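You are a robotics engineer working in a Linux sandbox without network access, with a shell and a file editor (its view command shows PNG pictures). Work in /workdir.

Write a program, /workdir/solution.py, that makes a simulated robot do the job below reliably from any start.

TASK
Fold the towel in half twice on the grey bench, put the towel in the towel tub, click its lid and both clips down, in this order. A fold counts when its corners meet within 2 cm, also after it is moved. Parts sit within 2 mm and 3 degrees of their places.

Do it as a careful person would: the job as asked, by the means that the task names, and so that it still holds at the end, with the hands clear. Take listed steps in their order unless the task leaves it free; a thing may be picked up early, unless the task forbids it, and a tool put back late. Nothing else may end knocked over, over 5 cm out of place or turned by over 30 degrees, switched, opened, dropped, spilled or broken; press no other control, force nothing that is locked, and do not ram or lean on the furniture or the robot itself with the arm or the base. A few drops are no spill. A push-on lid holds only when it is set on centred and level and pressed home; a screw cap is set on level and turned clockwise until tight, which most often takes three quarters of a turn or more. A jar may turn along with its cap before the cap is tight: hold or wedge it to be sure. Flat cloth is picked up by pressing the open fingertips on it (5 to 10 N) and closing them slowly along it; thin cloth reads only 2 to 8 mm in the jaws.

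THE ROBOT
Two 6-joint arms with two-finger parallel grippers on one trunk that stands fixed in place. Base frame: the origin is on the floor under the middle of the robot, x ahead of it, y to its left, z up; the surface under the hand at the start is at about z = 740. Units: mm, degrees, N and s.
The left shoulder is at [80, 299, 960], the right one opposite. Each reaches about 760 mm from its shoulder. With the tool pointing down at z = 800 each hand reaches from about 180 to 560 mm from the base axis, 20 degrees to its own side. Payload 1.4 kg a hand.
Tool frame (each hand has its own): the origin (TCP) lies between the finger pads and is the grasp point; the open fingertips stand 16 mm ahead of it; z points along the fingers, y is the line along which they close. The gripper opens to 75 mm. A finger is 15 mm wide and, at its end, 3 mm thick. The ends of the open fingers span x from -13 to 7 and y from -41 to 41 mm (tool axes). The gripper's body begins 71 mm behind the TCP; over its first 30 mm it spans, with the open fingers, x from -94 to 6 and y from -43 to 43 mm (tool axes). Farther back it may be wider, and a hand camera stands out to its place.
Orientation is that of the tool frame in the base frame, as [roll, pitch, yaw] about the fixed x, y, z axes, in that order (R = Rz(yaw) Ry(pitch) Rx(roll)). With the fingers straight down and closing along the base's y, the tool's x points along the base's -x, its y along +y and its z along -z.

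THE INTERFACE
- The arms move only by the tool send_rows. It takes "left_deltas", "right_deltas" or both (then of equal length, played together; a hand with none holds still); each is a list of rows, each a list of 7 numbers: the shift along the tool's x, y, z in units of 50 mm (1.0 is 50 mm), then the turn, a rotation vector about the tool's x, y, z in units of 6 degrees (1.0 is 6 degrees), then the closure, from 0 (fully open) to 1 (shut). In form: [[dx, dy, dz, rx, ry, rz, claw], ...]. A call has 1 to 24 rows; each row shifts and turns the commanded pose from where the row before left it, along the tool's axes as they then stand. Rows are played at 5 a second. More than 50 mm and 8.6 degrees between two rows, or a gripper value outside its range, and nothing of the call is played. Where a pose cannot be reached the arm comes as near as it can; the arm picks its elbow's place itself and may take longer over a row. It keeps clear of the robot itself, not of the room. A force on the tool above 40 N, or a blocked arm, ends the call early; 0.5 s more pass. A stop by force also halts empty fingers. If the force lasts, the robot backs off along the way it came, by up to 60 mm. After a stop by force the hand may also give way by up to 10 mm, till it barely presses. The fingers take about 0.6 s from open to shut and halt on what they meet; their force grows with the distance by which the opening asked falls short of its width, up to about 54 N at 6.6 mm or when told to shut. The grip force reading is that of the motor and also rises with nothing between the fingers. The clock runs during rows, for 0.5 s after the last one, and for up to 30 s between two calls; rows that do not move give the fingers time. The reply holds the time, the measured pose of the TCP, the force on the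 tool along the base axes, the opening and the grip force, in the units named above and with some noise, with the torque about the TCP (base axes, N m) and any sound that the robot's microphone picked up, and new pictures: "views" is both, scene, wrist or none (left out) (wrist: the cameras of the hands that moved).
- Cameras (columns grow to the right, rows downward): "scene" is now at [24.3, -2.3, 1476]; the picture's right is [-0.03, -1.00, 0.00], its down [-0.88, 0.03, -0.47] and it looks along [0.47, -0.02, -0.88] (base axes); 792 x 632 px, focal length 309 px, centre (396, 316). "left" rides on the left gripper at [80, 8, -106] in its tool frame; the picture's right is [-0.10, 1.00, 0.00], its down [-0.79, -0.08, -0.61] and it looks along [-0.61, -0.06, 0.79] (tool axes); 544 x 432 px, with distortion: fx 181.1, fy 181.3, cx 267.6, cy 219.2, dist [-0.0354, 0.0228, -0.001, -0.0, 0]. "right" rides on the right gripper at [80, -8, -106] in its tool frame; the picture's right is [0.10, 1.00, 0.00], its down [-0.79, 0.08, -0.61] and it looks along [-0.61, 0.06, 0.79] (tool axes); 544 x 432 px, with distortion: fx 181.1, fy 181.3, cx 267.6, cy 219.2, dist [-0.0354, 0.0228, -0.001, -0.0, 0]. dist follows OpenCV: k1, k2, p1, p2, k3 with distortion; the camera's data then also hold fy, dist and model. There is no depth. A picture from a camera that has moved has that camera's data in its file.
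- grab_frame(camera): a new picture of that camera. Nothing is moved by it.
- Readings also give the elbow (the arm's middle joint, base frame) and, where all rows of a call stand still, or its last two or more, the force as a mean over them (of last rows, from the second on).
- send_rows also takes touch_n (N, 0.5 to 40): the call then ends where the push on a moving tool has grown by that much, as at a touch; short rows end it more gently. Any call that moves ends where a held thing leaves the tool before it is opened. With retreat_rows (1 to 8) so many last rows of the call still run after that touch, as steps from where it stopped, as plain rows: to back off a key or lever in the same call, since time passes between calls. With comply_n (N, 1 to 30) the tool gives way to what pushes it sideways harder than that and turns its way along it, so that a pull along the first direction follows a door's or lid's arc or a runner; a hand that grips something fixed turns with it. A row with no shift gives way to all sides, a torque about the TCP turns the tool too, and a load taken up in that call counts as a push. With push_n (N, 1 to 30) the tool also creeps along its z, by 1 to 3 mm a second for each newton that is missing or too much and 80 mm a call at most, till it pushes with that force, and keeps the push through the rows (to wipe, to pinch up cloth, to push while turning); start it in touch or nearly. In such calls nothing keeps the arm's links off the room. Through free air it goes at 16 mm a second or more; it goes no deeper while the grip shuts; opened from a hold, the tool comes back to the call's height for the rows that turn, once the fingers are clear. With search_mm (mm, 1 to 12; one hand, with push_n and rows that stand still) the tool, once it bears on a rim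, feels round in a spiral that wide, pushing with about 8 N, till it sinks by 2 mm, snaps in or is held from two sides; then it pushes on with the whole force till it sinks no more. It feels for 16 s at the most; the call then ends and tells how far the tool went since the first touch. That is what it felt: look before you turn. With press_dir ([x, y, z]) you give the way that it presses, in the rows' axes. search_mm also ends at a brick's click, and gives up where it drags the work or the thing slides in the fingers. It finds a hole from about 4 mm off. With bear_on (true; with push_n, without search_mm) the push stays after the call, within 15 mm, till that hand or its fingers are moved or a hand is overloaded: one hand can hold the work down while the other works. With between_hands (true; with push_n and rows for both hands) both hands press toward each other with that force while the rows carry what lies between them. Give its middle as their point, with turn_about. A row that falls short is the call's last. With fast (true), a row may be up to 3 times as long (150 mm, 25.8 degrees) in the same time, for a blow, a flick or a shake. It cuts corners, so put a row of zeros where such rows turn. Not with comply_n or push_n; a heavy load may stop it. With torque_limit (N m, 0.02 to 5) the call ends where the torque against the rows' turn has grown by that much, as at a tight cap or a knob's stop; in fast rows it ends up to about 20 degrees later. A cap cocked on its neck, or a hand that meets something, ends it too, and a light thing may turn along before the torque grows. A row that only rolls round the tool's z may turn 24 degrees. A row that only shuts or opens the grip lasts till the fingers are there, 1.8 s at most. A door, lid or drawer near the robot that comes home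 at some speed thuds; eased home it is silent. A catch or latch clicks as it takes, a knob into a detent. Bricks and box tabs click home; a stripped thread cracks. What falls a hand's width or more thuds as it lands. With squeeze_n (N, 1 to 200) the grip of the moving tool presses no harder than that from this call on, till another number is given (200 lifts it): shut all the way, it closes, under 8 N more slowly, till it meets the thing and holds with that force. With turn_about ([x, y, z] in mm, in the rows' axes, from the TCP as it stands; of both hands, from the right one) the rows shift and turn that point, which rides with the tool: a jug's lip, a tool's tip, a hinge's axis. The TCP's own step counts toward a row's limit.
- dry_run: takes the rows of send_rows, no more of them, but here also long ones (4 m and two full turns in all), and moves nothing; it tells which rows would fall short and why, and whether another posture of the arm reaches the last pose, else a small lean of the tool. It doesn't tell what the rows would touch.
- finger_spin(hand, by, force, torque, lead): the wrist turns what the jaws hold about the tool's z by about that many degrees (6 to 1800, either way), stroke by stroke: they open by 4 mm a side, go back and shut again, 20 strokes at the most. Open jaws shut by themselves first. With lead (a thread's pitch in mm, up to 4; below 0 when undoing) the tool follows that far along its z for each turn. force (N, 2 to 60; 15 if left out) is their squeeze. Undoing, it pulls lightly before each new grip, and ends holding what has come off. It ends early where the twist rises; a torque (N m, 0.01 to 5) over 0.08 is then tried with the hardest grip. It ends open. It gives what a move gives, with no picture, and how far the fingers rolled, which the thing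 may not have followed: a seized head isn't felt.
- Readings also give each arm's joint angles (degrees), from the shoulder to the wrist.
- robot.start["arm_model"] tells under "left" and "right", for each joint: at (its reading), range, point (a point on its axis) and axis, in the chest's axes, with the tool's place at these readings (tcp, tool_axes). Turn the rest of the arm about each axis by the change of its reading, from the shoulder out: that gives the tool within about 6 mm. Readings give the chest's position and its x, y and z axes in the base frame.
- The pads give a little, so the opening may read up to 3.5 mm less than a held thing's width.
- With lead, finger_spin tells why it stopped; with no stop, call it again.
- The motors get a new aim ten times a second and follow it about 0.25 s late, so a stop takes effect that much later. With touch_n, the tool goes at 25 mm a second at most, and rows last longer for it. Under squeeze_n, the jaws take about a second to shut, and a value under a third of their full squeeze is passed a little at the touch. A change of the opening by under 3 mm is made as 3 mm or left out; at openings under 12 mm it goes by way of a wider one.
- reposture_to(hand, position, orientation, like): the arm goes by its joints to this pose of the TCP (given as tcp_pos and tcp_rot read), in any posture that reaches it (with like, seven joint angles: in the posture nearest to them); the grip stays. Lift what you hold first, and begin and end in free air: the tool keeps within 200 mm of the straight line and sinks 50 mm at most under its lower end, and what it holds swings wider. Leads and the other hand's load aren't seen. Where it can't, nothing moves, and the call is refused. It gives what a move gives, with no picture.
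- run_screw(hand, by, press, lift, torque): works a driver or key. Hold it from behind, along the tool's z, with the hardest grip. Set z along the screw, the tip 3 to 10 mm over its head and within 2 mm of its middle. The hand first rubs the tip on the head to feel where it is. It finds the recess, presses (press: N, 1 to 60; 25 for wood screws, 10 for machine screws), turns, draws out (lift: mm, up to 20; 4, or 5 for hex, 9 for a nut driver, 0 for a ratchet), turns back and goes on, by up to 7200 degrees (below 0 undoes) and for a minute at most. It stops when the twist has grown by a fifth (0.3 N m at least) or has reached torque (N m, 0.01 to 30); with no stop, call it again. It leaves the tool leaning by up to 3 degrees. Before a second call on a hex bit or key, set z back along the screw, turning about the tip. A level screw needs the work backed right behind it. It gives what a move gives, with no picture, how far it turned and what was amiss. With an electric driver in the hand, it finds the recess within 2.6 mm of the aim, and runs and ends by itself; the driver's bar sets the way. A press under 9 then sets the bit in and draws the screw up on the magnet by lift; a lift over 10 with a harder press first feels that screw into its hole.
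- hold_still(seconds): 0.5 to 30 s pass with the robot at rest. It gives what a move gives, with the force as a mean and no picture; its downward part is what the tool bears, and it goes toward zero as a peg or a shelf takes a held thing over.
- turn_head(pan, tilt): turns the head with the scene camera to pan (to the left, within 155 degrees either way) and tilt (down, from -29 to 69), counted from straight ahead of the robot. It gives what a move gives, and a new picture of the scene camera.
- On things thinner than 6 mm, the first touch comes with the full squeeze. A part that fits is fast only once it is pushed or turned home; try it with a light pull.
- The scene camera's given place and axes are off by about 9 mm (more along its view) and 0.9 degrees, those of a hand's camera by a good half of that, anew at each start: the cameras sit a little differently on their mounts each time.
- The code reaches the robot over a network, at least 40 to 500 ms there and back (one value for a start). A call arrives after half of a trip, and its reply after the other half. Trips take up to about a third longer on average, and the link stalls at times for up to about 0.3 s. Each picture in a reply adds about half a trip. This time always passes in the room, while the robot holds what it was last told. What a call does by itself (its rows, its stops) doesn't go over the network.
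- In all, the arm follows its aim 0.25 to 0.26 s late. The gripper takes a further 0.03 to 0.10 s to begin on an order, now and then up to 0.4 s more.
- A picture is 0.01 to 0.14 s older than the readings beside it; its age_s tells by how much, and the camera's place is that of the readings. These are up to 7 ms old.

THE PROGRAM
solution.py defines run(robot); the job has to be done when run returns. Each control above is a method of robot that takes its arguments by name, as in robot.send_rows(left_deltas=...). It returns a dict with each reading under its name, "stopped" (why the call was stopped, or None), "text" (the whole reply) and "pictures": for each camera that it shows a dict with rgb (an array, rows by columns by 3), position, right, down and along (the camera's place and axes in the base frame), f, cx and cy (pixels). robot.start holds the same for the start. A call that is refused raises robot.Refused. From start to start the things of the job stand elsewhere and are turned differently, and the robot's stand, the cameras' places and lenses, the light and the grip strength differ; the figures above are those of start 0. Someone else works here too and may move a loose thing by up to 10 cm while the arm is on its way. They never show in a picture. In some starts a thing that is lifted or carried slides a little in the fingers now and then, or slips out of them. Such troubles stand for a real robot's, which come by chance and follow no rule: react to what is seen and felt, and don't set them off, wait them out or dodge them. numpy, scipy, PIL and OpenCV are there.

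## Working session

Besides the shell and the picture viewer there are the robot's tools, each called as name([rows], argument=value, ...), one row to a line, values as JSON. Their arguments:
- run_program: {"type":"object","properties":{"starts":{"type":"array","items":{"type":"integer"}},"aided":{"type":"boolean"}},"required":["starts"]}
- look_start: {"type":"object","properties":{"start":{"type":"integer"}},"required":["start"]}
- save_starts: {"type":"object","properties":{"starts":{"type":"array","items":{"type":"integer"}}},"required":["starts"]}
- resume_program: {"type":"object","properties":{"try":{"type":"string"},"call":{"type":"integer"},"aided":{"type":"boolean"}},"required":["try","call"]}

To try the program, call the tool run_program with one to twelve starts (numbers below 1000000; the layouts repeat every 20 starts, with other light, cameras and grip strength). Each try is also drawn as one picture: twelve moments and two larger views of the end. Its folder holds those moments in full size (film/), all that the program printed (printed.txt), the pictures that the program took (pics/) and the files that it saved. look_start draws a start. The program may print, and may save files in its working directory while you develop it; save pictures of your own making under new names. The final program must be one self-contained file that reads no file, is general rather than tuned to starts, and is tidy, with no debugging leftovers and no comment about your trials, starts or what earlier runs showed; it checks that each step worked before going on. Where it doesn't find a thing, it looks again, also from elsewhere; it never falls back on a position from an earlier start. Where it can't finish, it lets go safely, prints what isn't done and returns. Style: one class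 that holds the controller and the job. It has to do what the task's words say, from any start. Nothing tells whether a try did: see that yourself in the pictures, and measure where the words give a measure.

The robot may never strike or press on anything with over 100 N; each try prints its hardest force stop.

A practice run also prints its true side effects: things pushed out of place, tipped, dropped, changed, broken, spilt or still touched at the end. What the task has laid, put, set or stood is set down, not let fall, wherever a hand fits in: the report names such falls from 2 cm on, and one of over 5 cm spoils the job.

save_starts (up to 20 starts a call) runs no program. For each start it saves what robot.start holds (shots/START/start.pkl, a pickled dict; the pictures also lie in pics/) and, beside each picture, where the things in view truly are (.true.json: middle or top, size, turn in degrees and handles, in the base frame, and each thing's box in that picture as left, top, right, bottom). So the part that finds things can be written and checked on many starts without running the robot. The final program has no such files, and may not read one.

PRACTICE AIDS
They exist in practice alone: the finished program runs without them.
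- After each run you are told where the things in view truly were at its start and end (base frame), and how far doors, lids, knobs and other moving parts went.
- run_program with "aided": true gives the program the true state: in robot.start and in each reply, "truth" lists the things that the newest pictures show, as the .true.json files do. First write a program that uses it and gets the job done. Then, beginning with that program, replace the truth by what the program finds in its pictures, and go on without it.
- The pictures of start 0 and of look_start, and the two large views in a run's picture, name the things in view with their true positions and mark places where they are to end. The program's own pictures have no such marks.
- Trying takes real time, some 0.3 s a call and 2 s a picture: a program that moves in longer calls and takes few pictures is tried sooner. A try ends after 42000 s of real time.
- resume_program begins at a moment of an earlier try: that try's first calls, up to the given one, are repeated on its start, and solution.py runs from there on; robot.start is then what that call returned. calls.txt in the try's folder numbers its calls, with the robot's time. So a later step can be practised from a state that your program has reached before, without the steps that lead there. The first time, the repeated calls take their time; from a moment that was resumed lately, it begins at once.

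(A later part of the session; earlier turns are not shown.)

```bash
cd /workdir/dev; sed -n 1,480p job.py
```

```text
    # ---- Finding things ----

    def find_lid(self, view, height=0.0):
        outlines = self.outlines(view, "blue", height + 10)
        if not outlines or not 0.6 < area(outlines[0]) / (LID_SIZE[0] * LID_SIZE[1]) < 1.4:
            return False
        centre, _, yaw = cv2.minAreaRect(np.float32(outlines[0][:, :2]))
        cam, yellow = self.camera(view), tint(view["image"], "yellow").clip(0, 1)
        clips = np.array([(side * x, y, 0) for side in (-1, 1) for x in range(110, 155, 4) for y in (-20, 0, 20)])
        yaw = max((yaw, yaw + 90), key=lambda a: sample(
            yellow, project(cam, clips @ turned(Z * a).T + over(centre, height + 12))).sum())
        self.suppose("lid", (*centre, height, 0, 0, yaw))
        return self.refine(view, ("lid",), (4, 2, 2))

    def find_closed_lid(self, view):
        return self.find_lid(view, SEAT)

    def find_tub(self, view):
        """Find the white tub by its thin pale rim, with a darker wall below it; the edges of lid and towel do not count."""
        cell, half = 2.5, 64
        grey = cv2.GaussianBlur(view["image"].min(2), (0, 0), 0.6)
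        soft = cv2.GaussianBlur(view["image"], (0, 0), 0.8)
        clear = cv2.dilate(np.maximum(tint(soft, "blue"), tint(soft, "green")), np.ones((7, 7))) < 1
        palest = np.clip((grey / cv2.dilate(grey + 1, np.ones((11, 11))) - 0.8) / 0.12, 0, 1) * (grey > 90) * clear
        thin = np.clip(grey - cv2.GaussianBlur(grey, (0, 0), 1.6), 0, 8) * palest
        grid = np.stack(np.broadcast_arrays(*np.ogrid[150:1000:cell, -450:750:cell], BENCH + TUB_HEIGHT), -1)
        rim, wall = project(self.camera(view), [grid, grid - Z * 20])
        darker = 1 - sample(grey, wall) / (sample(grey, rim) + 1)
        plan = np.float32(sample(thin, rim) * np.clip(0.5 + 10 * darker, 0, 1))
        best, place = 1.2, None
        for yaw in np.arange(-45, 135, 2.0):
            ring = (rounded_rectangle(*TUB_RIM)[0] @ turned(Z * yaw).T)[:, 1::-1] / cell + half
            shape = cv2.polylines(np.zeros((2 * half + 1,) * 2, np.uint8), [np.int32(ring * 16)], True, 255, 1, cv2.LINE_AA, 4)
            shape = shape.astype(np.float32) / float(shape.sum())
            _, score, _, (j, i) = cv2.minMaxLoc(cv2.filter2D(plan, -1, shape - cv2.GaussianBlur(shape, (0, 0), 3)))
            if score > best:
                best, place = score, np.r_[grid[i, j, :2], yaw]
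        if place is None:
            return False
        self.suppose("tub", place)
        return self.refine(view, ("tub",), (3, 2, 1.5), 0.58)

    def find_towel(self, view):
        """Keep the towel's outline in this picture, also as a landmark for the hands' cameras."""
        found = patches(view, "green")
        if not found:
            return False
        outline = ndimage.gaussian_filter1d(found[0].astype(float), 3, axis=0, mode="wrap")
        chosen = np.linspace(1, len(outline) - 2, 90).astype(int)
        normals = unit(outline[chosen + 1] - outline[chosen - 1])[:, ::-1] * [-1, 1]
        pixels, good = colour_edges(view, outline[chosen], normals, 2, "green")
        self.tracing = view, pixels[good], normals[good]
        return good.sum() > 10

    def look_for(self, *things):
        """Find these things with the head's camera, turning the head where one is not seen."""
        ahead = np.array(self.robot.start["head pan, tilt"], float)
        for k, turn in enumerate(((0, 0), (20, -8), (-20, -8), (0, 6), (0, -16))):
            if k:
                pan, tilt = np.clip(ahead + turn, (-150, 0), (150, 68)).tolist()
                self.reply = self.robot.turn_head(pan=pan, tilt=tilt)
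            view = self.view("scene")
            things = [name for name in things if not getattr(self, "find_" + name)(view)]
            if not things:
                return
        raise RuntimeError("cannot find the " + " or the ".join(things))

    def find_bench_end(self, view, near):
        """Find the bench's right end, to the right of a point on its top, as the line where the picture turns dark."""
        cam, offsets = self.camera(view), np.arange(-10, 180.0)
        shade = np.log(cv2.GaussianBlur(view["image"].min(2), (0, 0), 0.7) + 10)
        best, bench = 0.05, None
        for yaw in np.arange(-10, 10.1, 0.25):
            grid = near + np.linspace(-140, 140, 29)[:, None, None] * toward(yaw) + offsets[:, None] * toward(yaw - 90)
            drop = -ndimage.gaussian_filter1d(sample(shade, project(cam, grid)), 1.2, axis=1, order=1)
            (offset,), (strength,) = peak(np.sort(drop, 0)[:20].mean(0, keepdims=True), offsets, 3)
            if strength > best:
                beyond = max(0, (cam["p"] - near) @ toward(yaw - 90) - offset)
                side_face = beyond * BENCH_THICKNESS / (cam["p"][2] - BENCH)
                best, bench = strength, (near + toward(yaw - 90) * (offset - side_face), yaw)
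        self.bench = bench or self.bench
        return self.bench is not None

    def spot(self, x, inset, height=0.0):
        """The point so far ahead of the robot and so far in from the bench's right end."""
        end, yaw = self.bench
        return over(end + toward(yaw) * (x - end[0]) + toward(yaw + 90) * inset, height)

    def place_of(self, points):
        """The reverse of spot."""
        end, yaw = self.bench
        return (points - end) @ turned(Z * yaw) + X * end[0]

    def near_limit(self):
        """How near to the robot the fingertips may work; the bench reaches at least as near as the lid does."""
        return max(NEAREST, self.homes["lid"][0][0] - LID_SIZE[1] / 2)

    def lid_outline(self):
        """The places on the bench of the corners of the lid and of its open clips."""
        lid, R = self.lid_pose()
        corners = [(a * x, b * y, 0) for a in (-1, 1) for b in (-1, 1) for x, y in (CLIP_END, np.array(LID_SIZE[:2]) / 2)]
        return self.place_of(corners @ R.T + lid)

    def see_towel(self, view, height=2.0):
        """All of the towel's outline that a picture shows; the fingertips' place where it shows none."""
        return np.concatenate(self.outlines(view, "green", height) or [[over(view["p"], height)]])

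    def see_side(self, view, height=2.0):
        """The two corners of the towel on the camera's side of a hand, first the one toward the hand's y."""
        return corners_of(self.see_towel(view, height), heading(self.pose(view["name"])[1][:, 0]))[1:3]

    def survey(self):
        """Find everything, and learn how the cameras and the arms are off from seeing it three ways."""
        first_views = [self.view(hand, self.robot.start["pictures"][hand]) for hand in HANDS]
        self.park(*HANDS)
        self.look_for("lid", "tub", "towel")
        for view in first_views:
            self.refine(view, ("lid", "towel"), (40, 25, 15, 8, 4, 2), 0.1)
        self.homes = dict(lid=self.lid_pose(), tub=self.tub_pose())

    # ---- The towel ----

    def press(self, **points):
        """Press the open fingertips on the cloth at these points."""
        self.move(15, **{hand: [dict(force=NO_FORCE), dict(p=over(self.aim[hand]["p"], 13)), dict(p=p + Z * 12),
                                dict(p=p + Z * 5), dict(p=p), dict(force=-Z * PINCH_FORCE)] for hand, p in points.items()})

    def pinch(self, *hands):
        """Close the pressing fingertips in small steps, and from rest at the last, so that the cloth is not jerked."""
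        widest = self.aim[hands[0]]["opening"]
        steps = np.linspace(widest, 0, int(widest / 3.3), endpoint=False)[1:]
        self.move(**{hand: [dict(p=self.aim[hand]["p"] + Z * 0.6 * (1 - k % 2), opening=opening)
                            for k, opening in enumerate([*steps, steps[-1], steps[-1], 0])] for hand in hands})

    def pinch_place(self, hand):
        """Where on the towel's midline this hand pinches, and the midline's heading from there."""
        middle = self.sides[hand].mean(0)
        inward = heading(np.mean(list(self.sides.values()), (0, 1)) - middle)
        return over(middle + toward(inward) * self.insets[hand], 1), inward

    def hover(self, **rolls):
        """Bring these hands over their sides of the towel, so rolled. Gives their views."""
        goals = {}
        for hand, roll in rolls.items():
            p, inward = self.pinch_place(hand)
            yaw = min(inward + PINCH_SKEW, self.swing(hand, p) + WRIST_TURN - 2)
            goals[hand] = dict(self.waypoint(hand, p + Z * 50, yaw, 0, roll), opening=PINCH_OPENING)
        self.travel(**goals)
        return {hand: self.view(hand) for hand in rolls}

    def keep_side(self, view):
        """Keep the corners on a hand's side of the towel, and how much of its length lies in wrinkles there."""
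        corners = self.sides[view["name"]] = self.see_side(view)
        along = heading(corners[0] - corners[1])
        back, forth = extent(self.see_towel(view), corners.mean(0) - toward(along + 90) * PINCH_INSETS[0], along, 12)
        self.slack[view["name"]] = TOWEL[0] - np.fmax(forth - back, np.linalg.norm(corners[0] - corners[1]))

    def see_sides(self, **rolls):
        for view in self.hover(**rolls).values():
            self.keep_side(view)

    def approach_towel(self):
        """Bring the hands over the open towel, set their cameras by its outline, and find the bench's end."""
        for _ in range(3):
            corners = corners_of(self.see_towel(self.tracing[0]), 0)
            self.sides = {"right": corners[:2], "left": corners[2:]}
            if area(corners) > 0.75 * TOWEL[0] * TOWEL[1]:
                views = self.hover(left=0, right=0)
                if all(self.refine(view, ("towel",), (25, 15, 8, 4, 2), 0.15) for view in views.values()):
                    for view in views.values():
                        self.keep_side(view)
                    if self.find_bench_end(views["right"], over(self.sides["right"].mean(0), 0)):
                        return
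            self.park(*HANDS)
            self.look_for("towel")
        raise RuntimeError("the towel does not lie open near the bench's end")

    def drag_towel(self, hand, p, shift):
        """Drag the open towel under the fingertips from p by this shift, while the other hand makes room."""
        place, inward = self.pinch_place(hand)
        above = place + Z * 70
        R = self.attitude(hand, [above, p + Z * 70, p + shift + Z * 30], inward + 90 * SIDE[hand])
        paths = {other: dict(p=self.aim[other]["p"] + (-30, 140 * SIDE[other], 60)) for other in HANDS}
        paths[hand] = [dict(p=above, R=R, opening=FULL_OPENING), dict(p=p + Z * 70)]
        self.move(40, 8, hold=1, **paths)
        self.move(12, **{hand: [dict(p=p + Z * 10), dict(p=p), dict(force=-Z * 3), dict(force=unit(shift) * 2.5 - Z * 3),
                                dict(p=p + shift), dict(force=NO_FORCE), dict(p=p + shift + Z * 30)]})
        self.move(40, **{hand: dict(p=above)})

    def draw_near(self):
        """Drag the towel by its near hem where it lies too far off."""
        near, far = np.mean([self.sides["right"], self.sides["left"][::-1]], 0)
        p = over(near + unit(far - near) * 25, 1)
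        stroke = min((near[0] + far[0]) / 2 - TOWEL_REACH, p[0] - self.near_limit())
        if stroke > 30:
            self.drag_towel("right", p - Y * 20, -X * stroke)
            self.sides = {hand: side - X * (stroke - 12) for hand, side in self.sides.items()}
            self.see_sides(left=0, right=0)

    def can_drag(self, hand, p):
        """Whether the hand reaches this point on the bench, with the arm clear of the robot's trunk."""
        return p[0] > NEAREST - 5 and abs(self.swing(hand, p)) < 58 and self.reaches(hand, p + Z * 70, facing(0, 40))

    def smooth(self, side):
        """Draw the wrinkles out of one side of the towel by dragging its far or its near hem outward.

        The towel trails toward that side, so the left one is steered clear of the lid and the tub."""
        (middle, inward), slack = self.pinch_place(side), self.slack[side]
        ahead, middle = toward(inward + 90 * SIDE[side]), middle + toward(inward) * 70
        for hand in sorted(HANDS, key=lambda hand: hand != side):
            for outward in (ahead, -ahead) if middle[0] < TOWEL_REACH + 20 else (-ahead, ahead):
                p, shift = middle + outward * ((TOWEL[0] - slack) / 2 - 25), outward * min(slack + 18, 50)
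                if self.can_drag(hand, p + shift):
                    self.drag_towel(hand, p, shift + toward(inward) * 8 * (side == "left"))
                    self.sides[side] += outward * 20
                    return
        raise RuntimeError(f"cannot reach the hems to smooth the towel's {side} side")

    def see_pinch(self, hand):
        """How long the towel is where the fingertips stand, how far along the hand's y its middle lies from them,
        and how deep a notch its side has there."""
        tip, view = self.pose(hand)[0], self.view(hand)
        height = tip[2] - BENCH - 1
        corners, outline = self.see_side(view, height), self.see_towel(view, height)
        along = heading(corners[0] - corners[1])
        back, forth = extent(outline, tip, along, 12)
        lanes, outward = tip + toward(along) * np.arange(-20, 21, 2)[:, None], toward(along + 90)
        hem = np.array([p + outward * extent(outline, p, along + 90, 4)[1] for p in lanes])
        hem = hem[np.isfinite(hem[:, 0])]
        behind_clip = tint(sample(view["image"], project(self.camera(view), hem + outward * 5)), "yellow") > 0.5
        return forth - back, (back + forth) / 2, max((corners.mean(0) - hem[~behind_clip]) @ outward, default=0)

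    def press_midline(self, *hands):
        """Press the fingertips on the towel's midline, and set them down anew where they are seen to be off it."""
        points = {hand: self.pinch_place(hand)[0] for hand in hands}
        for _ in range(4):
            if points:
                self.press(**points)
                seen = {hand: self.see_pinch(hand) for hand in points}
                points = {hand: over(points[hand] + self.aim[hand]["R"][:, 1] * np.clip(off, -20, 20), 1)
                          for hand, (length, off, _) in seen.items() if abs(off) > 1.2 and abs(length - TOWEL[0]) < 35}

    def pinch_midline(self):
        """Pinch up the towel half way along its left and its right side, in pleats that run straight to the hem.

        A hand that gathers too much of one half has dragged it with the lower fingertip: it is rolled the other way.
        A pleat that draws a notch into the hem would form again, so it is pinched anew farther in or out."""
        rolls, free = dict(left=-0.6, right=0.0), list(HANDS)
        for attempt in range(8):
            for _ in range(3):
                side = max(free, key=self.slack.get)
                if self.slack[side] > 9:
                    for hand in set(HANDS) - set(free):
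                        self.release(hand, opening=55, lift=50)
                        free.append(hand)
                    self.smooth(side)
                    self.see_sides(**rolls)
            self.press_midline(*free)
            self.pinch(*free)
            for hand in list(free):
                length, off, notch = self.see_pinch(hand)
                rolls[hand] -= np.clip(np.nan_to_num(off) / 7, -1.1, 1.1) * 0.8 ** attempt
                if self.opening(hand) > PLEAT and length > TOWEL[0] - PINCH_OPENING - 4 and abs(off) < 4 + attempt / 4:
                    if notch < 15 + attempt:
                        free.remove(hand)
                    else:
                        self.insets[hand] = sum(PINCH_INSETS) - self.insets[hand]
            if not free:
                return
            self.release(*free, opening=55, lift=50)
            self.see_sides(**{hand: rolls[hand] for hand in free})
        raise RuntimeError("cannot pinch up the middle of the towel")

    def first_fold(self):
        """Lift the towel by its midline, so that its halves hang together, and lay it down as a strip."""
        self.approach_towel()
        self.draw_near()
        self.pinch_midline()
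        tips = {hand: self.place_of(self.pose(hand)[0]) for hand in HANDS}
        insets = {"right": self.insets["right"] + 4 - OVERHANG[2]}
        insets["left"] = insets["right"] + np.linalg.norm(tips["left"] - tips["right"])
        start = self.near_limit()

        def at(hand, x, height, inset=None):
            p = self.spot(x, insets[hand] if inset is None else inset, height)
            return self.waypoint(hand, p, self.bench[1] - 90 * SIDE[hand])

        self.move(20, hold=1, **{hand: [dict(force=NO_FORCE), at(hand, x, 90, inset), at(hand, x - 25, 150, inset),
                                        at(hand, start, 155)] for hand, (x, inset, _) in tips.items()})
        self.move(14, **{hand: [at(hand, start + x, height) for x, height in ((15, 133), (65, 108), (163, 10), (173, 8))]
                         for hand in HANDS})
        self.move(15, hold=1, **{hand: [dict(opening=30), {}, at(hand, start + 203, 14), at(hand, start + 203, 60)]
                                 for hand in HANDS})
        self.layers, self.hems = 2, (np.array([start + 110, -OVERHANG[2], 0]), 0)
        self.park("left")
        self.see_folded()

    def see_folded(self):
        """Check the folded towel's size, and keep the place and turn of its hems. Gives the place of its middle."""
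        hems, expected = self.hems
        x, inset, _ = hems + toward(expected + 90) * 50
        self.travel(right=dict(self.waypoint("right", self.spot(x + 25, inset, 110), self.bench[1]), opening=FULL_OPENING))
        middle, turn, size = box_round(self.place_of(self.see_towel(self.view("right"), 1.5 * self.layers)))
        turn = expected + 45 + wrapped(turn + 90 * (size[0] > size[1]) - expected - 45, 180)
        width, length = sorted(size)
        stagger = 0 if self.layers == 2 else length - PACKET_LENGTH
        self.hems = middle + toward(turn + 90) * (stagger - length / 2), turn
        droops = self.hems[0][1] < -10
        if abs(width - TOWEL[0] / 2) > 28 or not (0.6 if droops else 0.84) < length * self.layers / 2 / TOWEL[1] < 1.16:
            raise RuntimeError("the corners of the towel do not meet")
        return middle

    def slide_folded(self, start, end, first_yaw, last_yaw):
        """Slide the folded towel under the fingertips from one place to another, while the hand turns."""
        start, end = (self.spot(*place[:2], 1.5 * self.layers) for place in (start, end))
        way = [dict(p=p, R=facing(self.bench[1] + yaw)) for p, yaw in zip(np.linspace(start, end, 3), np.linspace(first_yaw, last_yaw, 3))]
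        drag = unit(end - start) * SLIDE_FORCE / 2 / (1 + abs(last_yaw - first_yaw) / 45)
        self.move(20, 8, right=[dict(way[0], p=start + Z * 50), dict(p=start + Z * 15)])
        self.move(8, right=[way[0], dict(force=-Z * SLIDE_FORCE), dict(force=drag - Z * SLIDE_FORCE), *way[1:], {},
                            dict(force=NO_FORCE), dict(p=end + Z * 24)])

    def slide_to_edge(self, overhang):
        """Slide the folded towel until its hems, on average, stand out so far over the bench's end, and square to it."""
        for _ in range(3):
            hems, turn = self.hems
            if abs(hems[1] + overhang) < 3.5 and abs(turn) < 4:
                return
            behind = max(overhang, -hems[1]) + FULL_OPENING / 2 + 16
            self.slide_folded(hems + toward(turn + 90) * behind - X * 5, (hems[0] - 5, behind - overhang + 1), turn, 0)
            self.see_folded()

    def hem_way(self, *places, turn=0.0):
        """Waypoints for the hand that holds the hems, from places on the bench with a height and a roll each."""
        return [self.waypoint("right", self.spot(x, inset, height), self.bench[1] + turn, self.hem_tilt, roll)
                for x, inset, height, roll in places]

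    def take_hems(self):
        """Grip all layers by their faces where they overhang the bench, and lift them a little.

        Too thin a grip means too little overhang; too thick a one, so much that the hems droop and crumple.
        Gives how far ahead the hand is, and where it holds, from the middle of the hems."""
        overhang, (thinnest, thickest) = OVERHANG[self.layers], THICKNESS[self.layers]

        def holds_all():
            return thinnest < self.opening("right") < thickest

        for height in (2, 0, -2, 2, 0):
            self.slide_to_edge(overhang)
            hems, turn = self.hems
            x, yaw = hems[0] + HEM_GRIP[self.layers], self.bench[1] + turn
            p, outside = self.spot(x, -5, height), self.spot(x, -37, height)
            R = self.attitude("right", [p, outside], yaw, 15, 55)
            self.move(35, 8, right=[dict(p=outside + Z * 60, R=R, opening=FULL_OPENING), dict(p=outside)])
            self.move(10, right=[dict(p=p - Z * 2), {}] + [dict(p=p - Z * opening / 30, opening=opening) for opening in (60, 48, 36, 24)])
            self.move(hold=4, squeeze=HEM_SQUEEZE, right=dict(opening=0))
            hold = (self.place_of(self.pose("right")[0]) - hems) @ turned(Z * turn)
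            self.hem_tilt = np.degrees(np.arcsin(R[:, 2] @ toward(yaw)))
            if holds_all() and self.move(18, right=self.hem_way((x, 0, 25, 50))) and holds_all():
                return x, hold[:2]
            overhang = -hems[1] + (4 if self.opening("right") < thickest else -7)
            self.move(10, right=[dict(p=p + Z * 4, R=R), dict(opening=30), {}, dict(p=outside)])
            self.see_folded()
        raise RuntimeError("cannot grip all layers of the folded towel")

    def carry_hems(self, way, step=16, hold=0):
        if self.opening("right") < EMPTY or not self.move(step, hold=hold, right=way):
            raise RuntimeError("the towel slipped from the fingers")

    def second_fold(self):
        """Lift the strip's right end, which draws its left end near, and lay the one on the other.

        The held end is first set down beyond the other, where it shows how far it reaches from the fingers."""
        x, (ahead, depth) = self.take_hems()
        hanging = self.hem_way((x, 0, 200, 10), (x, 45, 165, 0))
        self.carry_hems(self.hem_way((x, 12, 80, 30), (x, 5, 160, 15)) + hanging, hold=1)
        outline = self.place_of(self.see_towel(self.view("right")))
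        middle, turn, size = box_round(outline[outline[:, 1] > outline[:, 1].max() - 80])
        axes, goal = turned(Z * turn), np.array([ahead, size[1] / 2 - depth, 0])

        def way(shift, *places):
            return self.hem_way(*[(*(middle + axes @ (goal + shift + Y * along))[:2], height, roll)
                                  for along, height, roll in places], turn=turn)

        def see_corner():
            outline = (self.place_of(self.see_towel(self.view("right"), 4)) - middle) @ axes
            end = extent(outline, -X * 68, 90, 60)[1]
            return np.array([extent(outline, Y * (end - 5), 0, 10)[0], end, 0])

        approach = (-95, 135, -15), (-45, 90, -28), (-34, 68, -30)
        landing = (-14, 42, -30), (-5, 24, -26), (0, 13, -20)
        self.carry_hems(way(Y * 18, *approach, *landing), hold=1)
        reach = see_corner() - Y * 18 - X * RAISED_CORNER
        self.carry_hems(way(0, (-15, 70, -30), (-95, 160, -15)) + hanging + way(Y * -6, *approach), hold=1)
        shift = np.clip(np.nan_to_num(see_corner() - reach), (-5, -14, 0), (7, 16, 0)) - Y * LAYER_CREEP
        self.carry_hems(way(shift, *landing), hold=1)
        self.move(16, right=[dict(opening=16), dict(opening=30), {}, *way(shift, (8, 30, -20), (14, 60, -20))])
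        self.layers, self.hems = 4, (middle + axes @ (goal + Y * depth), turn + 180)

    def turn_packet(self):
        """Turn the twice folded towel half round, so that its hems come to the bench's end."""
        for _ in range(4):
            middle, turn = self.see_folded(), self.hems[1]
            if abs(turn) < 15:
                return
            self.slide_folded(middle, (middle[0], PACKET_LENGTH / 2 - OVERHANG[4]), 10 + turn / 2, 10 - turn / 2)
            self.hems = np.array([middle[0], -OVERHANG[4], 0]), 0
        raise RuntimeError("cannot turn the folded towel")

    def take_packet(self):
        """Take up the twice folded towel by its hems, and let it hang."""
        x, (_, depth) = self.take_hems()
        self.drape = PACKET_LENGTH - depth
        self.carry_hems(self.hem_way((x, 22, 80, 25), (x, 90, 155, 0), (x, 120, self.drape + 30, 0), (x, 90, self.drape + 85, 0)))

    def look_past_packet(self):
        """Take the hanging towel aside, and find the tub anew."""
        self.move(22, 6, hold=1, right=self.hem_way((TOWEL_REACH, -40, self.drape + 85, 0)))
        self.look_for("tub")

    def lay_packet(self):
        """Set the hanging towel's fold down at one end of the tub and draw the rest down toward the other.

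        The hand leans well over as the fold lands, since a bend at the fingers shifts one half along the other."""

        def at(along, height, lean):
            rim, R = self.tub_pose()
            yaw = wrapped(heading(R[:, 1]) - 45, 180) + 45
            p = over(rim + toward(yaw - 90) * along + toward(yaw) * (HEM_GRIP[4] - 5), height)
            return dict(p=p, R=facing(yaw, self.hem_tilt, -lean))

        drape, end = self.drape, 105 - self.drape
        self.move(22, 6, hold=2, right=at(55, drape + 85, 12))
        if not self.refine(self.view("scene"), ("tub",), (3, 2, 1.5), 0.35):
            self.look_past_packet()
            self.move(22, 6, hold=2, right=at(55, drape + 85, 12))
        self.carry_hems([at(56, drape + 42, 36), at(92, drape + 18, 45), at(90, drape + 6, 45), at(35, drape - 30, 44),
                         at(end + 40, 80, 37), at(end + 11, 40, 34), at(end + 4, 24, 28), at(end, 13, 20)], 14)
        self.move(12, right=[dict(opening=16), dict(opening=30), {}, at(end - 8, 30, 20), at(end - 14, 60, 20), at(end - 14, 100, 20)])

    # ---- The tub ----

    def take_tub(self):
        """Grip the tub's left wall."""

        def at_wall(height, inward=0):
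            rim, R = self.tub_pose()
            yaw = wrapped(heading(R[:, 0]), 90)
            half = np.abs(toward(yaw + 90) @ R[:, :2]) @ TUB_RIM[:2] / 2
            p = rim + toward(yaw + 90) * half - toward(yaw) * 30 - Z * 24
            return dict(p=p + Z * height - toward(yaw + 90) * inward, R=self.attitude("left", [p, p + Z * 100], yaw, 15))

        for _ in range(4):
            self.travel(left=dict(at_wall(100, 60), opening=45))
            if self.refine(self.view("left"), ("tub",), (14, 8, 4, 2), 0.35):
                self.move(20, hold=1, left=[at_wall(50), at_wall(10), at_wall(0), {}, dict(opening=0)])
                if EMPTY < self.opening("left") < 10:
                    return
            self.release("left")
            self.park("left")
            self.look_for("tub", "lid")
        raise RuntimeError("cannot grip the tub")

    def fetch_tub(self):
        """Slide the held tub round the lid to where both hands reach it."""
        (rim, R), (tip, hand_R), taken = self.tub_pose(), self.pose("left"), self.lid_outline()
        turn = turned(Z * wrapped(self.bench[1] - heading(R[:, 0]), 90))
        half = np.abs(turned(Z * -self.bench[1]) @ turn @ R)[:2, :2] @ (CLIP_PIVOT[0], TUB_RIM[1] / 2 + 2)
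        x, inset, _ = self.place_of(rim)
        lane = max(x - 8, min(x + 8, taken[:, 0].max() + half[0] + 8))
        goal = (max(380, self.homes["lid"][0][0] + 10),
                max(half[1] + 10, min(taken[:, 1].min() - half[1] - 20, self.place_of(Y * -60)[1])))
        self.move(18, 4, hold=1, left=[dict(p=self.spot(*place, TUB_HEIGHT) + turn @ (tip - rim), R=turn @ hand_R)
                                       for place in ((lane, inset - 50), (lane, goal[1]), goal)])
        new_tip, new_R = self.pose("left")
        turn = turned(Z * turn_of(new_R @ hand_R.T)[2])
        self.suppose("tub", (*(new_tip + turn @ (rim - tip))[:2], heading(turn @ R[:, 0])), (8, 8, 4))
        self.release("left", opening=30, lift=100)
        seen = self.refine(self.view("left"), ("tub",), (18, 10, 4, 2), 0.3)
        self.park("left")
```

```bash
cd /workdir/dev; sed -n 480,680p job.py; cat v1.py; cat mk.sh; cat off.py; cat res2.py; cat t_w2.py
```

```text
        self.park("left")
        if not (seen and self.refine(self.view("scene"), ("tub",), (3, 2, 1.5), 0.35)):
            self.look_past_packet()

    def pack(self):
        """Put the folded towel in the tub."""
        self.turn_packet()
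        self.slide_to_edge(OVERHANG[4])
        self.look_for("tub", "lid")
        self.take_tub()
        self.take_packet()
        self.fetch_tub()
        self.lay_packet()
        self.park("right")
        view = self.view("scene")
        self.suppose("tub", self.state[self.slots["tub"]], (6, 6, 3))
        if not self.refine(view, ("tub",), (4, 2, 1.5), 0.55):
            self.look_for("tub")
        rim, R = self.tub_pose()
        if not (np.abs((self.see_towel(view, 12) - rim) @ R)[:, :2] < np.array(TUB_RIM[:2]) / 2 + 8).all():
            raise RuntimeError("the towel does not lie inside the tub")

    # ---- The lid ----

    def lid_turn(self, R):
        """The turn, mostly none or a quarter to the left, that brings the lid in line with these axes."""
        return wrapped(heading(R[:, 0]) - heading(self.lid_pose()[1][:, 0]) - 45, 180) + 45

    def take_handle(self, yaw, goal, goal_R):
        """Grip the lid's handle with the hand's heading nearest to yaw, tilted so that it can bring it to the goal."""
        there = self.attitude("left", [over(goal, SEAT + HANDLE_GRIP + 30)], yaw + self.lid_turn(goal_R), 20)
        tilt = np.degrees(np.arccos(-there[2, 2]))
        for height in (110, 0):
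            lid, lid_R = self.lid_pose()
            quarters = round((yaw - heading(lid_R[:, 0])) / 90)
            p, R = lid + lid_R[:, 2] * HANDLE_GRIP, lid_R @ facing(90 * quarters, tilt)
            if height:
                self.travel(left=dict(p=p + Z * height, R=R, opening=FULL_OPENING if quarters % 2 else 45))
                if not self.refine(self.view("left"), ("lid",), (14, 8, 4, 2)):
                    return False
        self.move(20, left=[dict(p=p + Z * 35, R=R), dict(p=p + Z * 10), dict(p=p), {}, {}, dict(opening=0)])
        tip, R = self.pose("left")
        self.grip = R.T @ (lid - tip), R.T @ lid_R
        if self.opening("left") > 10 and self.see_held_lid("left"):
            return np.linalg.norm(self.grip[0]) < HANDLE_GRIP + 8
        return False

    def see_held_lid(self, *cameras):
        """Measure how the lid sits in the hand."""
        tip, hand_R = self.pose("left")
        p, R = tip + hand_R @ self.grip[0], hand_R @ self.grip[1]
        yaw = heading(R[:, 0])
        self.suppose("lid", (*(p - Z * BENCH), *turn_of(R @ turned(-Z * yaw))[:2], yaw), (4, 4, 3, 2, 2, 2))
        shares = [self.refine(self.view(name), ("lid",), (4, 2, 2) if name == "scene" else (24, 14, 8, 4, 2), 0.15)
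                  for name in cameras]
        p, R = self.lid_pose()
        self.grip, self.held = (hand_R.T @ (p - tip), hand_R.T @ R), (p, R, self.aim["left"])
        return any(shares)

    def carry_lid(self, p, R):
        """The waypoint that brings the held lid from where it was last seen to this pose."""
        lid, lid_R, aim = self.held
        return dict(p=p + R @ lid_R.T @ (aim["p"] - lid), R=R @ lid_R.T @ aim["R"])

    def set_lid(self):
        """Carry the held lid over the tub, centre it by sight, and press it on. True where it snapped home."""
        rim, R = self.tub_pose()
        seat, (lid, lid_R) = over(rim, SEAT), self.lid_pose()
        R = turned(Z * (heading(lid_R[:, 0]) + self.lid_turn(R)))
        if not self.move(20, 6, hold=2, left=[self.carry_lid(over(lid, SEAT + 35), turned(Z * heading(lid_R[:, 0]))),
                                              self.carry_lid(seat + Z * 35, R), self.carry_lid(seat + Z * 25, R)]):
            return False
        for height in (17, 15):
            if not (self.see_held_lid("left", "scene") and self.move(8, hold=1, left=self.carry_lid(seat + Z * height, R))):
                return False
        self.heard = ""
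        self.move(4, left=[self.carry_lid(seat, R), dict(force=-Z * 2)])
        for radius in (6, 12):
            if "snap" not in self.heard:
                self.move(left=[self.carry_lid(seat + toward(angle) * radius, R) for angle in range(0, 400, 40)]
                          + [self.carry_lid(seat, R)])
        for force in (12, 25):
            self.move(left=dict(force=-Z * force))
            if "snap" in self.heard:
                break
        self.move(left=dict(force=-Z))
        return self.see_held_lid("left", "scene") and "snap" in self.heard

    def put_lid_on(self):
        for _ in range(6):
            rest = self.lid_pose()
            if self.take_handle(-90, *self.tub_pose()):
                if self.set_lid():
                    return
                if self.opening("left") > 10:
                    lid, R = self.lid_pose()
                    self.move(20, 6, left=[self.carry_lid(over(lid, SEAT + 35), R),
                                           self.carry_lid(over(rest[0], SEAT + 35), rest[1]), self.carry_lid(*rest)])
            self.release("left")
            self.park("left")
            self.look_for("lid", "tub")
        raise RuntimeError("the lid does not snap onto the tub")

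    def slide_tub(self, yaw, *places):
        """Slide the closed tub by its handle through these places, turning it to yaw on the way to the first."""
        R = turned(Z * yaw)
        self.move(14, 5, hold=1, left=[self.carry_lid(over(place, SEAT), R) for place in places])
        self.see_held_lid("left")
        self.release("left", lift=110)

    def see_closed_lid(self, hand):
        x, y, *_, yaw = self.state[self.slots["lid"]]
        self.suppose("lid", (x, y, SEAT, 0, 0, yaw), (8, 8, 0.1, 0.05, 0.05, 4))
        return self.refine(self.view(hand), ("lid",), (20, 10, 4, 2))

    def close_clip(self, hand, force):
        """Sweep the clip on this hand's side down with one fingertip, bear on the lid with the other, and squeeze.

        True where it clicked."""
        side, opening, lid = SIDE[hand], 58.0, self.lid_pose()[0]
        lookout = self.waypoint(hand, lid + Y * side * 40 + Z * 130, self.bench[1], 20)
        self.travel(**{hand: dict(lookout, opening=opening)})
        if not self.see_closed_lid(hand):
            self.park(hand)
            self.look_for("closed_lid")
            return False
        lid, R = self.lid_pose()
        yaw, roll = wrapped(heading(R[:, 0]) + 90, 180), -30.0 * side
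        outward = toward(yaw + 90 * side)
        pivot = lid + outward * CLIP_PIVOT[0] + Z * CLIP_PIVOT[1] - facing(yaw, 0, roll)[:, 1] * side * opening / 2
        points = [pivot + outward * out + Z * up for out, up in ((22, 55), (22, 15), (22, -4), (18, -15), (11, -23))]
        self.heard = ""
        self.move(30, 8, **{hand: [dict(p=points[0] + Z * 20, R=self.attitude(hand, points, yaw, 10, roll)), dict(p=points[0])]})
        self.move(6, squeeze=200, **{hand: [dict(p=p) for p in points[1:]] + [dict(force=-Z * force)]})
        for squeeze in (8, 14, 20, 26):
            if "click" not in self.heard:
                self.move(**{hand: [dict(opening=opening - squeeze, p=points[-1] + Z * 0.5 * (k % 2)) for k in range(3)]})
        self.move(30, 8, **{hand: [dict(opening=opening + 10), {}, dict(force=NO_FORCE), dict(p=points[0] + Z * 40)]})
        return "click" in self.heard

    def close_clips(self):
        """Bring the tub in front of the robot, with a clip to either side, and close them."""
        (lid, R), (x, y, _) = self.lid_pose(), self.homes["lid"][0]
        yaw = heading(R[:, 0])
        self.slide_tub(yaw + wrapped(self.bench[1] + 135 - yaw, 180) - 45, (max(410, x + 40), min(y - 50, 100)))
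        self.see_closed_lid("left")
        for hand in HANDS:
            if not any(self.close_clip(hand, force) for force in (16, 20, 24, 28)):
                raise RuntimeError(f"the {hand} clip does not click down")
            self.park(hand)

    def return_tub(self):
        """Slide the closed tub back to where it stood, a finger's width short of the wall."""
        home, R = self.homes["tub"]
        home = home - toward(self.bench[1]) * 10
        for _ in range(3):
            if self.take_handle(-self.lid_turn(R), home, R):
                lid, lid_R = self.lid_pose()
                self.slide_tub(heading(lid_R[:, 0]) + self.lid_turn(R), (home[0] - 70, lid[1]), (home[0] - 20, home[1]), home)
                return
            self.release("left")
            self.park("left")
            self.look_for("closed_lid")
        raise RuntimeError("cannot grip the lid's handle")

    # ---- The job ----

    def give_up(self):
        """Set down whatever is held, let go, and take the hands away."""
        for hand in HANDS:
            try:
                if self.aim[hand]["opening"] == 0 and self.opening(hand) > EMPTY:
                    tip = self.pose(hand)[0]
                    self.move(15, **{hand: dict(p=over(tip, min(tip[2] - BENCH, 30)), force=NO_FORCE)})
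                self.release(hand)
                self.park(hand)
            except (RuntimeError, self.robot.Refused) as trouble:
                print(f"The {hand} hand could not be taken away: {trouble}")

    def run(self):
        steps = [("find the things", self.survey), ("fold the towel once", self.first_fold),
                 ("fold it again", self.second_fold), ("put it in the tub", self.pack),
                 ("click the lid on", self.put_lid_on), ("click both clips down", self.close_clips),
                 ("slide the tub back", self.return_tub)]
        for k, (_, step) in enumerate(steps):
            try:
                step()
            except (RuntimeError, self.robot.Refused) as trouble:
                print(f"Stopped: {trouble}. Not done: {', '.join(name for name, _ in steps[k:])}.")
                self.give_up()
                return
        self.park(*HANDS)
        print("The towel lies folded in the tub, and the lid and both clips are down.")


def run(robot):
    TowelPacker(robot).run()
def variant(b):
    Exp.EXTRA={'lay_packet':['right'],'second_fold':['right']}
    if STOP: Exp.put_lid_on=Exp.close_clips=Exp.return_tub=lambda s:0
STOP=0
cd /workdir/dev
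if [ -z "$1" ]; then cat core.py job.py > ../solution.py; else cat core.py job.py dbg.py arm0.py ids.py $@ > ../solution.py; fi; python3 -m py_compile ../solution.py; date
import pickle,numpy as np,sys,importlib.util
np.set_printoptions(precision=1,suppress=True,linewidth=200)
def load(path):
    sp=importlib.util.spec_from_file_location('sol',path); S=importlib.util.module_from_spec(sp); sp.loader.exec_module(S); return S
class Run:
    def __init__(s,S,d):
        s.L,s.snaps=pickle.load(open(f'/workdir/runs/{d}/log.pkl','rb')); s.start=s.L[0][2]; s.Refused=Exception; s.b=S.TowelPacker(s)
    def at(s,i):
        s.b.reply=next(r for n,_,r in s.L[i::-1] if n!='grab_frame')
    def view(s,i,name=None):
        s.at(i); P=s.L[i][2]['pictures']; name=name or list(P)[0]; return s.b.view(name,P[name])
    def truth(s,i,name):
        return next(x for _,_,r in s.L[i::-1] for x in r.get('truth') or [] if x['name']==name and 'centre' in x)
    def corners(s,i): return np.array(s.truth(i,'towel')['own_corners'])
# res2.py trial.py 'dict(...)' RUN:CALL ... : like res.py for several moments, told apart by the robot's time
import sys,pickle,base64,zlib,os
S={}
for a in sys.argv[3:]:
    run,call=a.split(':'); call=int(call); b,s=run.split('/')
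    L,snaps=pickle.load(open(f'/workdir/runs/{b}_start{s}/log.pkl','rb')); k=max(k for k in snaps if k<=call+(L[call+1][0]=="grab_frame"))
    S[(L[call][2]['t'],*L[call][2]['right_tcp_pos'])]=base64.b64encode(zlib.compress(snaps[k])); print(a,k)
open('/tmp/trial.py','w').write('\nV=%s\n'%sys.argv[2]+open(sys.argv[1]).read())
open('/tmp/snap.py','w').write("import base64,zlib\nSNAP=%r\ndef variant(b):\n    now=np.r_[b.robot.start['t'],b.robot.start['right_tcp_pos']]\n    b.__dict__.update(pickle.loads(zlib.decompress(base64.b64decode(SNAP[min(SNAP,key=lambda k:np.abs(now-k).sum())])))); Exp.run=trial\n"%S)
os.system('sh /workdir/dev/mk.sh /tmp/trial.py /tmp/snap.py')
def trial(s):
    # the rest of the first fold from the moment after the first pinch
    def tell(tag):
        s.robot.grab_frame(camera='left'); s.robot.grab_frame(camera='right'); t=s.robot.truth['towel']; c=np.array(t['own_corners'])
        print(tag,'d %.0f %.0f'%(np.linalg.norm(c[0]-c[1]),np.linalg.norm(c[2]-c[3])),'right',short(c[0]-c[1]),'left',short(c[3]-c[2]),'len %.0f %.0f'%(np.linalg.norm(c[0]-c[3]),np.linalg.norm(c[2]-c[1])),'top',t['top_z'])
    s.approach_towel=s.draw_near=lambda:0; s.slack={'left':0,'right':0}
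    real=s.press_midline,s.pinch
    def once(*h): s.press_midline=real[0]
    def skip(*h): s.pinch=real[1]
    s.press_midline,s.pinch=once,skip
    dumps=pickle.dumps; pickle.dumps=lambda d:dumps({k:v for k,v in d.items() if not callable(v)})
    s.first_fold(); tell('folded')
    print(*re.findall(r'see_pinch (\(\w+ \(.*\) \d\.\d\))|(drag_towel).* d ',open('log.txt').read()))
```

```bash
cd /workdir; cat runs/077_start312/log.txt | cut -c1-220 | tail -80; ls runs/077_start312
```

```text
#45 t93 r239 see_folded  r(427 -135 110) e1 o75.1 | 
    box ((406 144 6.0) -2.1 (152 180))
    see_folded ((409 228 6.0) 178)
#47 t97 r242 slide_folded  r(410 -164 20.9) e2 o75.1 | 
#49 t105 r280 slide_folded  r(403 -239 24.9) e8 o75.1 | d 12 6 13 10 x10 c0(487 -313 745) c3(499 -309 742) top 760
#50 t109 r282 see_folded  r(430 -280 106) e4 o75.1 | 
    box ((407 71 6.0) 1.6 (150 179))
    see_folded ((409 -14.7 6.0) 1.6)
#52 t111 r284 slide_folded  r(403 -249 20.9) e1 o75.1 | 
#53 t114 r296 slide_folded  r(402 -255 24.6) e7 o75.1 | d 13 6 10 13 x11 c0(489 -318 740) c3(499 -315 739) top 754
#54 t116 r297 see_folded  r(430 -274 108) e4 o75.1 | 
    box ((408 65 6.0) 0.63 (150 177))
    see_folded ((409 -21.1 6.0) 0.63)
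    refine (scene (tub) 0.91)(608 306 98)
    refine (scene (lid) 0.83)(354 227 -0.01 -0.00 0.01 87)
#57 t121 r301 take_tub  l(574 354 129) e6 o43.7 | 
    refine (left (tub) 0.83)(608 307 98)
#59 t124 r304 take_tub  l(564 414 29.7) e5 o2.6 | tub(602 312 769 -81 0)
#60 t127 r308 take_hems  r(422 -345 -1.3) e5 o75.1 | tub(602 313 769 -81 0)
#61 t132 r319 take_hems  r(422 -313 -4.3) e7 o24.1 | d 13 6 10 12 x11 c0(489 -318 740) c3(499 -315 739) top 754
#62 t135 r330 take_hems  r(423 -316 -2.2) e5 o9.6 | d 11 5 10 10 x10 c0(490 -323 749) c3(499 -321 744) top 754
#63 t137 r339 take_hems  r(423 -343 -0.58) e5 o30.0 | d 12 6 9 14 x12 c0(491 -322 737) c3(500 -320 736) top 754
#64 t140 r343 see_folded  r(434 -280 109) e2 o74.7 | 
    box ((410 58 6.0) 1.5 (150 176))
    see_folded ((412 -28.9 6.0) 1.5)
#66 t142 r346 slide_folded  r(405 -254 19.3) e3 o74.7 | 
#67 t146 r361 slide_folded  r(406 -238 23.7) e7 o74.7 | d 11 5 8 12 x11 c0(491 -308 744) c3(499 -306 742) top 754
#68 t148 r363 see_folded  r(436 -288 108) e3 o74.7 | tub(603 313 769 -81 0)
    box ((410 73 6.0) -0.10 (150 178))
    see_folded ((410 -12.8 6.0) -0.10)
#70 t150 r367 take_hems  r(422 -343 -4.8) e7 o74.7 | 
#71 t156 r378 take_hems  r(424 -313 -6.3) e6 o25.2 | d 11 6 9 11 x11 c0(491 -309 744) c3(500 -307 742) top 754
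#72 t158 r389 take_hems  r(425 -315 -3.2) e3 o12.6 | d 11 5 8 12 x12 c0(492 -315 743) c3(500 -313 740) top 754
#73 t161 r397 take_hems  r(426 -344 -1.5) e4 o30.3 | d 11 6 9 12 x11 c0(492 -315 741) c3(501 -313 739) top 754
#74 t164 r401 see_folded  r(436 -272 108) e3 o75.1 | 
    box ((412 67 6.0) 0.25 (150 178))
    see_folded ((412 -19.4 6.0) 0.25)
#76 t166 r404 slide_folded  r(408 -254 20.4) e2 o75.1 | 
#77 t170 r416 slide_folded  r(407 -240 24.6) e6 o75.1 | d 11 5 9 11 x10 c0(489 -302 744) c3(498 -300 742) top 754
#78 t172 r418 see_folded  r(438 -278 110) e2 o75.1 | 
    box ((411 81 6.0) -0.89 (150 178))
    see_folded ((409 -5.5 6.0) -0.89)
#80 t174 r422 take_hems  r(421 -343 -5.5) e7 o75.1 | 
#81 t179 r431 take_hems  r(424 -313 -6.4) e5 o24.4 | d 11 5 9 11 x10 c0(489 -305 744) c3(498 -303 742) top 754
#82 t182 r439 take_hems  r(425 -316 -3.6) e2 o12.6 | d 12 6 9 12 x11 c0(490 -311 744) c3(499 -309 742) top 754
#83 t185 r444 take_hems  r(423 -343 -4.6) e5 o29.6 | d 11 6 9 10 x10 c0(490 -310 744) c3(499 -308 742) top 754
#84 t188 r448 see_folded  r(435 -264 109) e3 o74.7 | 
    box ((411 73 6.0) -0.19 (150 178))
    see_folded ((411 -12.7 6.0) -0.19)
#86 t190 r450 slide_folded  r(407 -253 19.1) e4 o74.7 | 
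#87 t194 r461 slide_folded  r(406 -240 25.1) e5 o74.7 | d 11 5 9 11 x10 c0(488 -298 744) c3(497 -297 742) top 754
#88 t195 r462 see_folded  r(436 -274 107) e4 o74.7 | 
    box ((411 85 6.0) -1.3 (150 177))
    see_folded ((409 -1.4 6.0) -1.3)
#90 t198 r466 take_hems  r(422 -345 -2.2) e5 o74.7 | tub(603 314 769 -81 0)
#91 t203 r472 take_hems  r(422 -313 -4.9) e7 o25.5 | d 11 5 9 11 x10 c0(488 -299 744) c3(497 -297 742) top 754
#92 t210 r491 take_hems  r(424 -317 -1.9) e4 o9.2 | d 10 5 8 10 x10 c0(490 -306 744) c3(498 -305 742) top 754
#93 t212 r495 take_hems  r(424 -344 -0.42) e4 o30.3 | d 10 5 8 10 x10 c0(490 -306 744) c3(498 -304 742) top 754
#94 t215 r498 see_folded  r(436 -261 109) e2 o74.7 | 
    box ((412 79 6.0) -1.0 (150 178))
    see_folded ((410 -7.6 6.0) -1.0)
#96 t217 r500 slide_folded  r(408 -254 19.8) e2 o74.7 | 
#97 t221 r510 slide_folded  r(405 -240 24.0) e7 o74.7 | d 11 6 9 10 x10 c0(487 -292 744) c3(496 -290 742) top 754
#98 t223 r512 see_folded  r(439 -267 108) e3 o74.7 | 
    box ((410 93 6.0) -1.8 (150 177))
    see_folded ((407 6.2 6.0) -1.8)
#100 t225 r516 take_hems  r(420 -345 -1.7) e4 o74.7 | 
#101 t230 r522 take_hems  r(422 -314 -4.9) e4 o23.7 | 
#102 t237 r528 take_hems  r(422 -316 -6.8) e6 o12.9 | 
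#103 t239 r532 take_hems  r(421 -344 -2.1) e4 o30.0 | 
#104 t243 r535 see_folded  r(436 -254 110) e0 o75.1 | 
    box ((411 93 6.0) -1.7 (150 178))
    see_folded ((408 6.9 6.0) -1.7)
PRINT Stopped: cannot grip all layers of the folded towel. Not done: put it in the tub, click the lid on, click both clips down, slide the tub back.
#106 t244 r536 give_up  l(565 416 29.3) e2 o2.6 | 
#107 t246 r538 release  l(562 415 99) e11 o74.7 | 
#108 t249 r539 park  l(263 561 233) e8 o74.7 | 
#109 t251 r540 release  r(434 -255 185) e6 o75.1 | 
#110 t254 r542 park  r(262 -564 234) e8 o75.1 | 
END d 11 6 9 10 x10 c0(487 -292 744) c3(496 -290 742) top 754 tub(603 314 769 -81 0) lid(350 229 750 -92 0) clips 100 100
calls.txt
film
film.png
log.pkl
log.txt
pics
printed.txt
solution.py
```

```bash
cd /workdir/dev; cat core.py job.py > cur.py; cat dbg.py | head -120; cat p7.py
```

```text
import pickle,time,builtins,traceback,sys
np.set_printoptions(precision=1,suppress=True,linewidth=200)
def log(*a):
    with open('log.txt','a') as f: builtins.print(*a,file=f)
def print(*a): log('PRINT',*a); builtins.print(*a)
def short(v):
    if isinstance(v,dict): return v.get('name') or '{'+' '.join(k+':'+short(x) for k,x in v.items())+'}'
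    if isinstance(v,(tuple,list)): return '('+' '.join(map(short,v))+')'
    if isinstance(v,np.ndarray): return short(v.tolist()) if v.size<13 else 'arr'
    if isinstance(v,(float,np.floating)): return '%.2f'%v if abs(v)<1 else '%.1f'%v if abs(v)<30 else '%.0f'%v
    return str(v)
class Rec:
    def __init__(s,r): s.r=r; s.start=dict(r.start); s.start.setdefault('arm_model',ARM0); s.Refused=r.Refused; s.log=[('start',{},s.start)]; s.truth={}; s.note(s.start)
    def note(s,r):
        for x in r.get('truth') or []: s.truth[x['name']]=x
    def __getattr__(s,n):
        def f(**k):
            r=getattr(s.r,n)(**k); s.log.append((n,k,r)); s.note(r)
            e=[l[:150].replace('; the commanded pose is now the measured one','').replace(', approached as far as the arm can','') for l in r['text'].split('\n') if not l.startswith(('left_','right_','chest','t:','head','stops so')) and 'joints allow' not in l]
            if any(e) and n!='grab_frame': log('   >>',len(s.log)-1,e)
            return r
        return f
class Exp(TowelPacker):
    EXTRA={}
    def __init__(s,robot):
        super().__init__(Rec(robot)); s.t0=time.time(); s.snaps={}; s.last={}
    def tell(s):
        T=s.robot.truth; o={}
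        if 'towel' in T:
            c=np.array(T['towel']['own_corners']); d=lambda i,j:int(np.linalg.norm(c[i]-c[j]))
            o['tw']='d %d %d %d %d x%d c0%s c3%s top %d'%(d(0,1),d(3,2),d(0,3),d(1,2),max(d(0,2),d(1,3)),short(c[0]),short(c[3]),T['towel']['top_z'])
        if 'towel tub' in T: t=T['towel tub']; o['tub']='tub'+short(t['centre']+[t['yaw'],t['tilt']])
        if all(k in T for k in('towel tub','blue tub lid','left tub clip','right tub clip')):
            l,a,c=[T[k] for k in('blue tub lid','left tub clip','right tub clip')]; m=(np.array(a['pivot'])+c['pivot'])/2; r=m-[*t['centre'][:2],799]
            o['lid']=('lid-tub'+short([*r,wrapped(l['yaw']-t['yaw'],180),l['tilt']]) if np.linalg.norm(r)<60 else 'lid'+short([*m,l['yaw'],l['tilt']]))+' clips %.0f %.0f'%(a['now'],c['now'])
        out=[v for k,v in o.items() if s.last.get(k)!=v]; s.last=o; return ' '.join(out)
    def move(s,*a,**k):
        r=super().move(*a,**k); f=sys._getframe(1); hs=[h for h in HANDS if h in k]
        while f.f_code.co_name in('travel','g','carry_hems'): f=f.f_back
        name=f.f_code.co_name
        for c in s.EXTRA.get(name,()): s.robot.grab_frame(camera=c)
        s.snaps[len(s.robot.log)-1]=pickle.dumps({k:v for k,v in s.__dict__.items() if k not in('robot','reply','snaps','tracing','t0','last')})
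        log('#%d t%.0f r%.0f %s'%(len(s.robot.log)-1,s.reply['t'],time.time()-s.t0,name),'' if r else 'LOST',*['%s%s e%.0f o%.1f'%(h[0],short(s.pose(h)[0]-Z*740),np.linalg.norm(s.pose(h)[0]-s.aim[h]['p']),s.opening(h)) for h in hs],'|',s.tell())
        return r
def wrap(n,show):
    def g(s,*a,**k):
        r=getattr(TowelPacker,n)(s,*a,**k); log('   ',n,show(s,a,r)); return r
    setattr(Exp,n,g)
wrap('refine',lambda s,a,r:short((a[0],a[1],r))+''.join(short(s.state[s.slots[t]]) for t in a[1] if t!='towel'))
wrap('see_pinch',lambda s,a,r:short((a[0],r,s.opening(a[0]))))
wrap('see_side',lambda s,a,r:short((a[0],np.linalg.norm(r[0]-r[1]))))
wrap('find_bench_end',lambda s,a,r:short(s.bench))
wrap('see_folded',lambda s,a,r:short(s.hems))
_box=box_round
def box_round(o):
    r=_box(o); log('    box',short(r)); return r
wrap('take_hems',lambda s,a,r:short(r))
wrap('take_packet',lambda s,a,r:short((s.drape,s.hem_tilt)))
def run(robot):
    b=Exp(robot)
    try:
        variant(b); b.run()
        if b.robot.truth: b.robot.grab_frame(camera='scene'); b.last={}; log('END',b.tell())
    except Exception as e: log(traceback.format_exc()); print('CRASH',repr(e)[:200])
    finally: b.save()
Exp.save=lambda s:pickle.dump((s.robot.log,s.snaps),open('log.pkl','wb'))
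# see_pinch offline on chosen pictures
import sys,pickle
from off import *
S=load('/workdir/dev/cur.py')
for a in '053/253:25 053/253:84 053/253:113 053/253:143 054/264:16 054/264:44 054/264:70 054/262:53 053/250:17 048/202:18 053/244:16 053/240:16'.split():
    r,i=a.split(':'); i=int(i); R=Run(S,r.replace('/','_start')); B=R.b
    B.__dict__.update(pickle.loads(R.snaps[max(j for j in R.snaps if j<=i)])); v=R.view(i); B.view=lambda h:v
    print(a,v['name'],np.round(B.see_pinch(v['name']),1))
```

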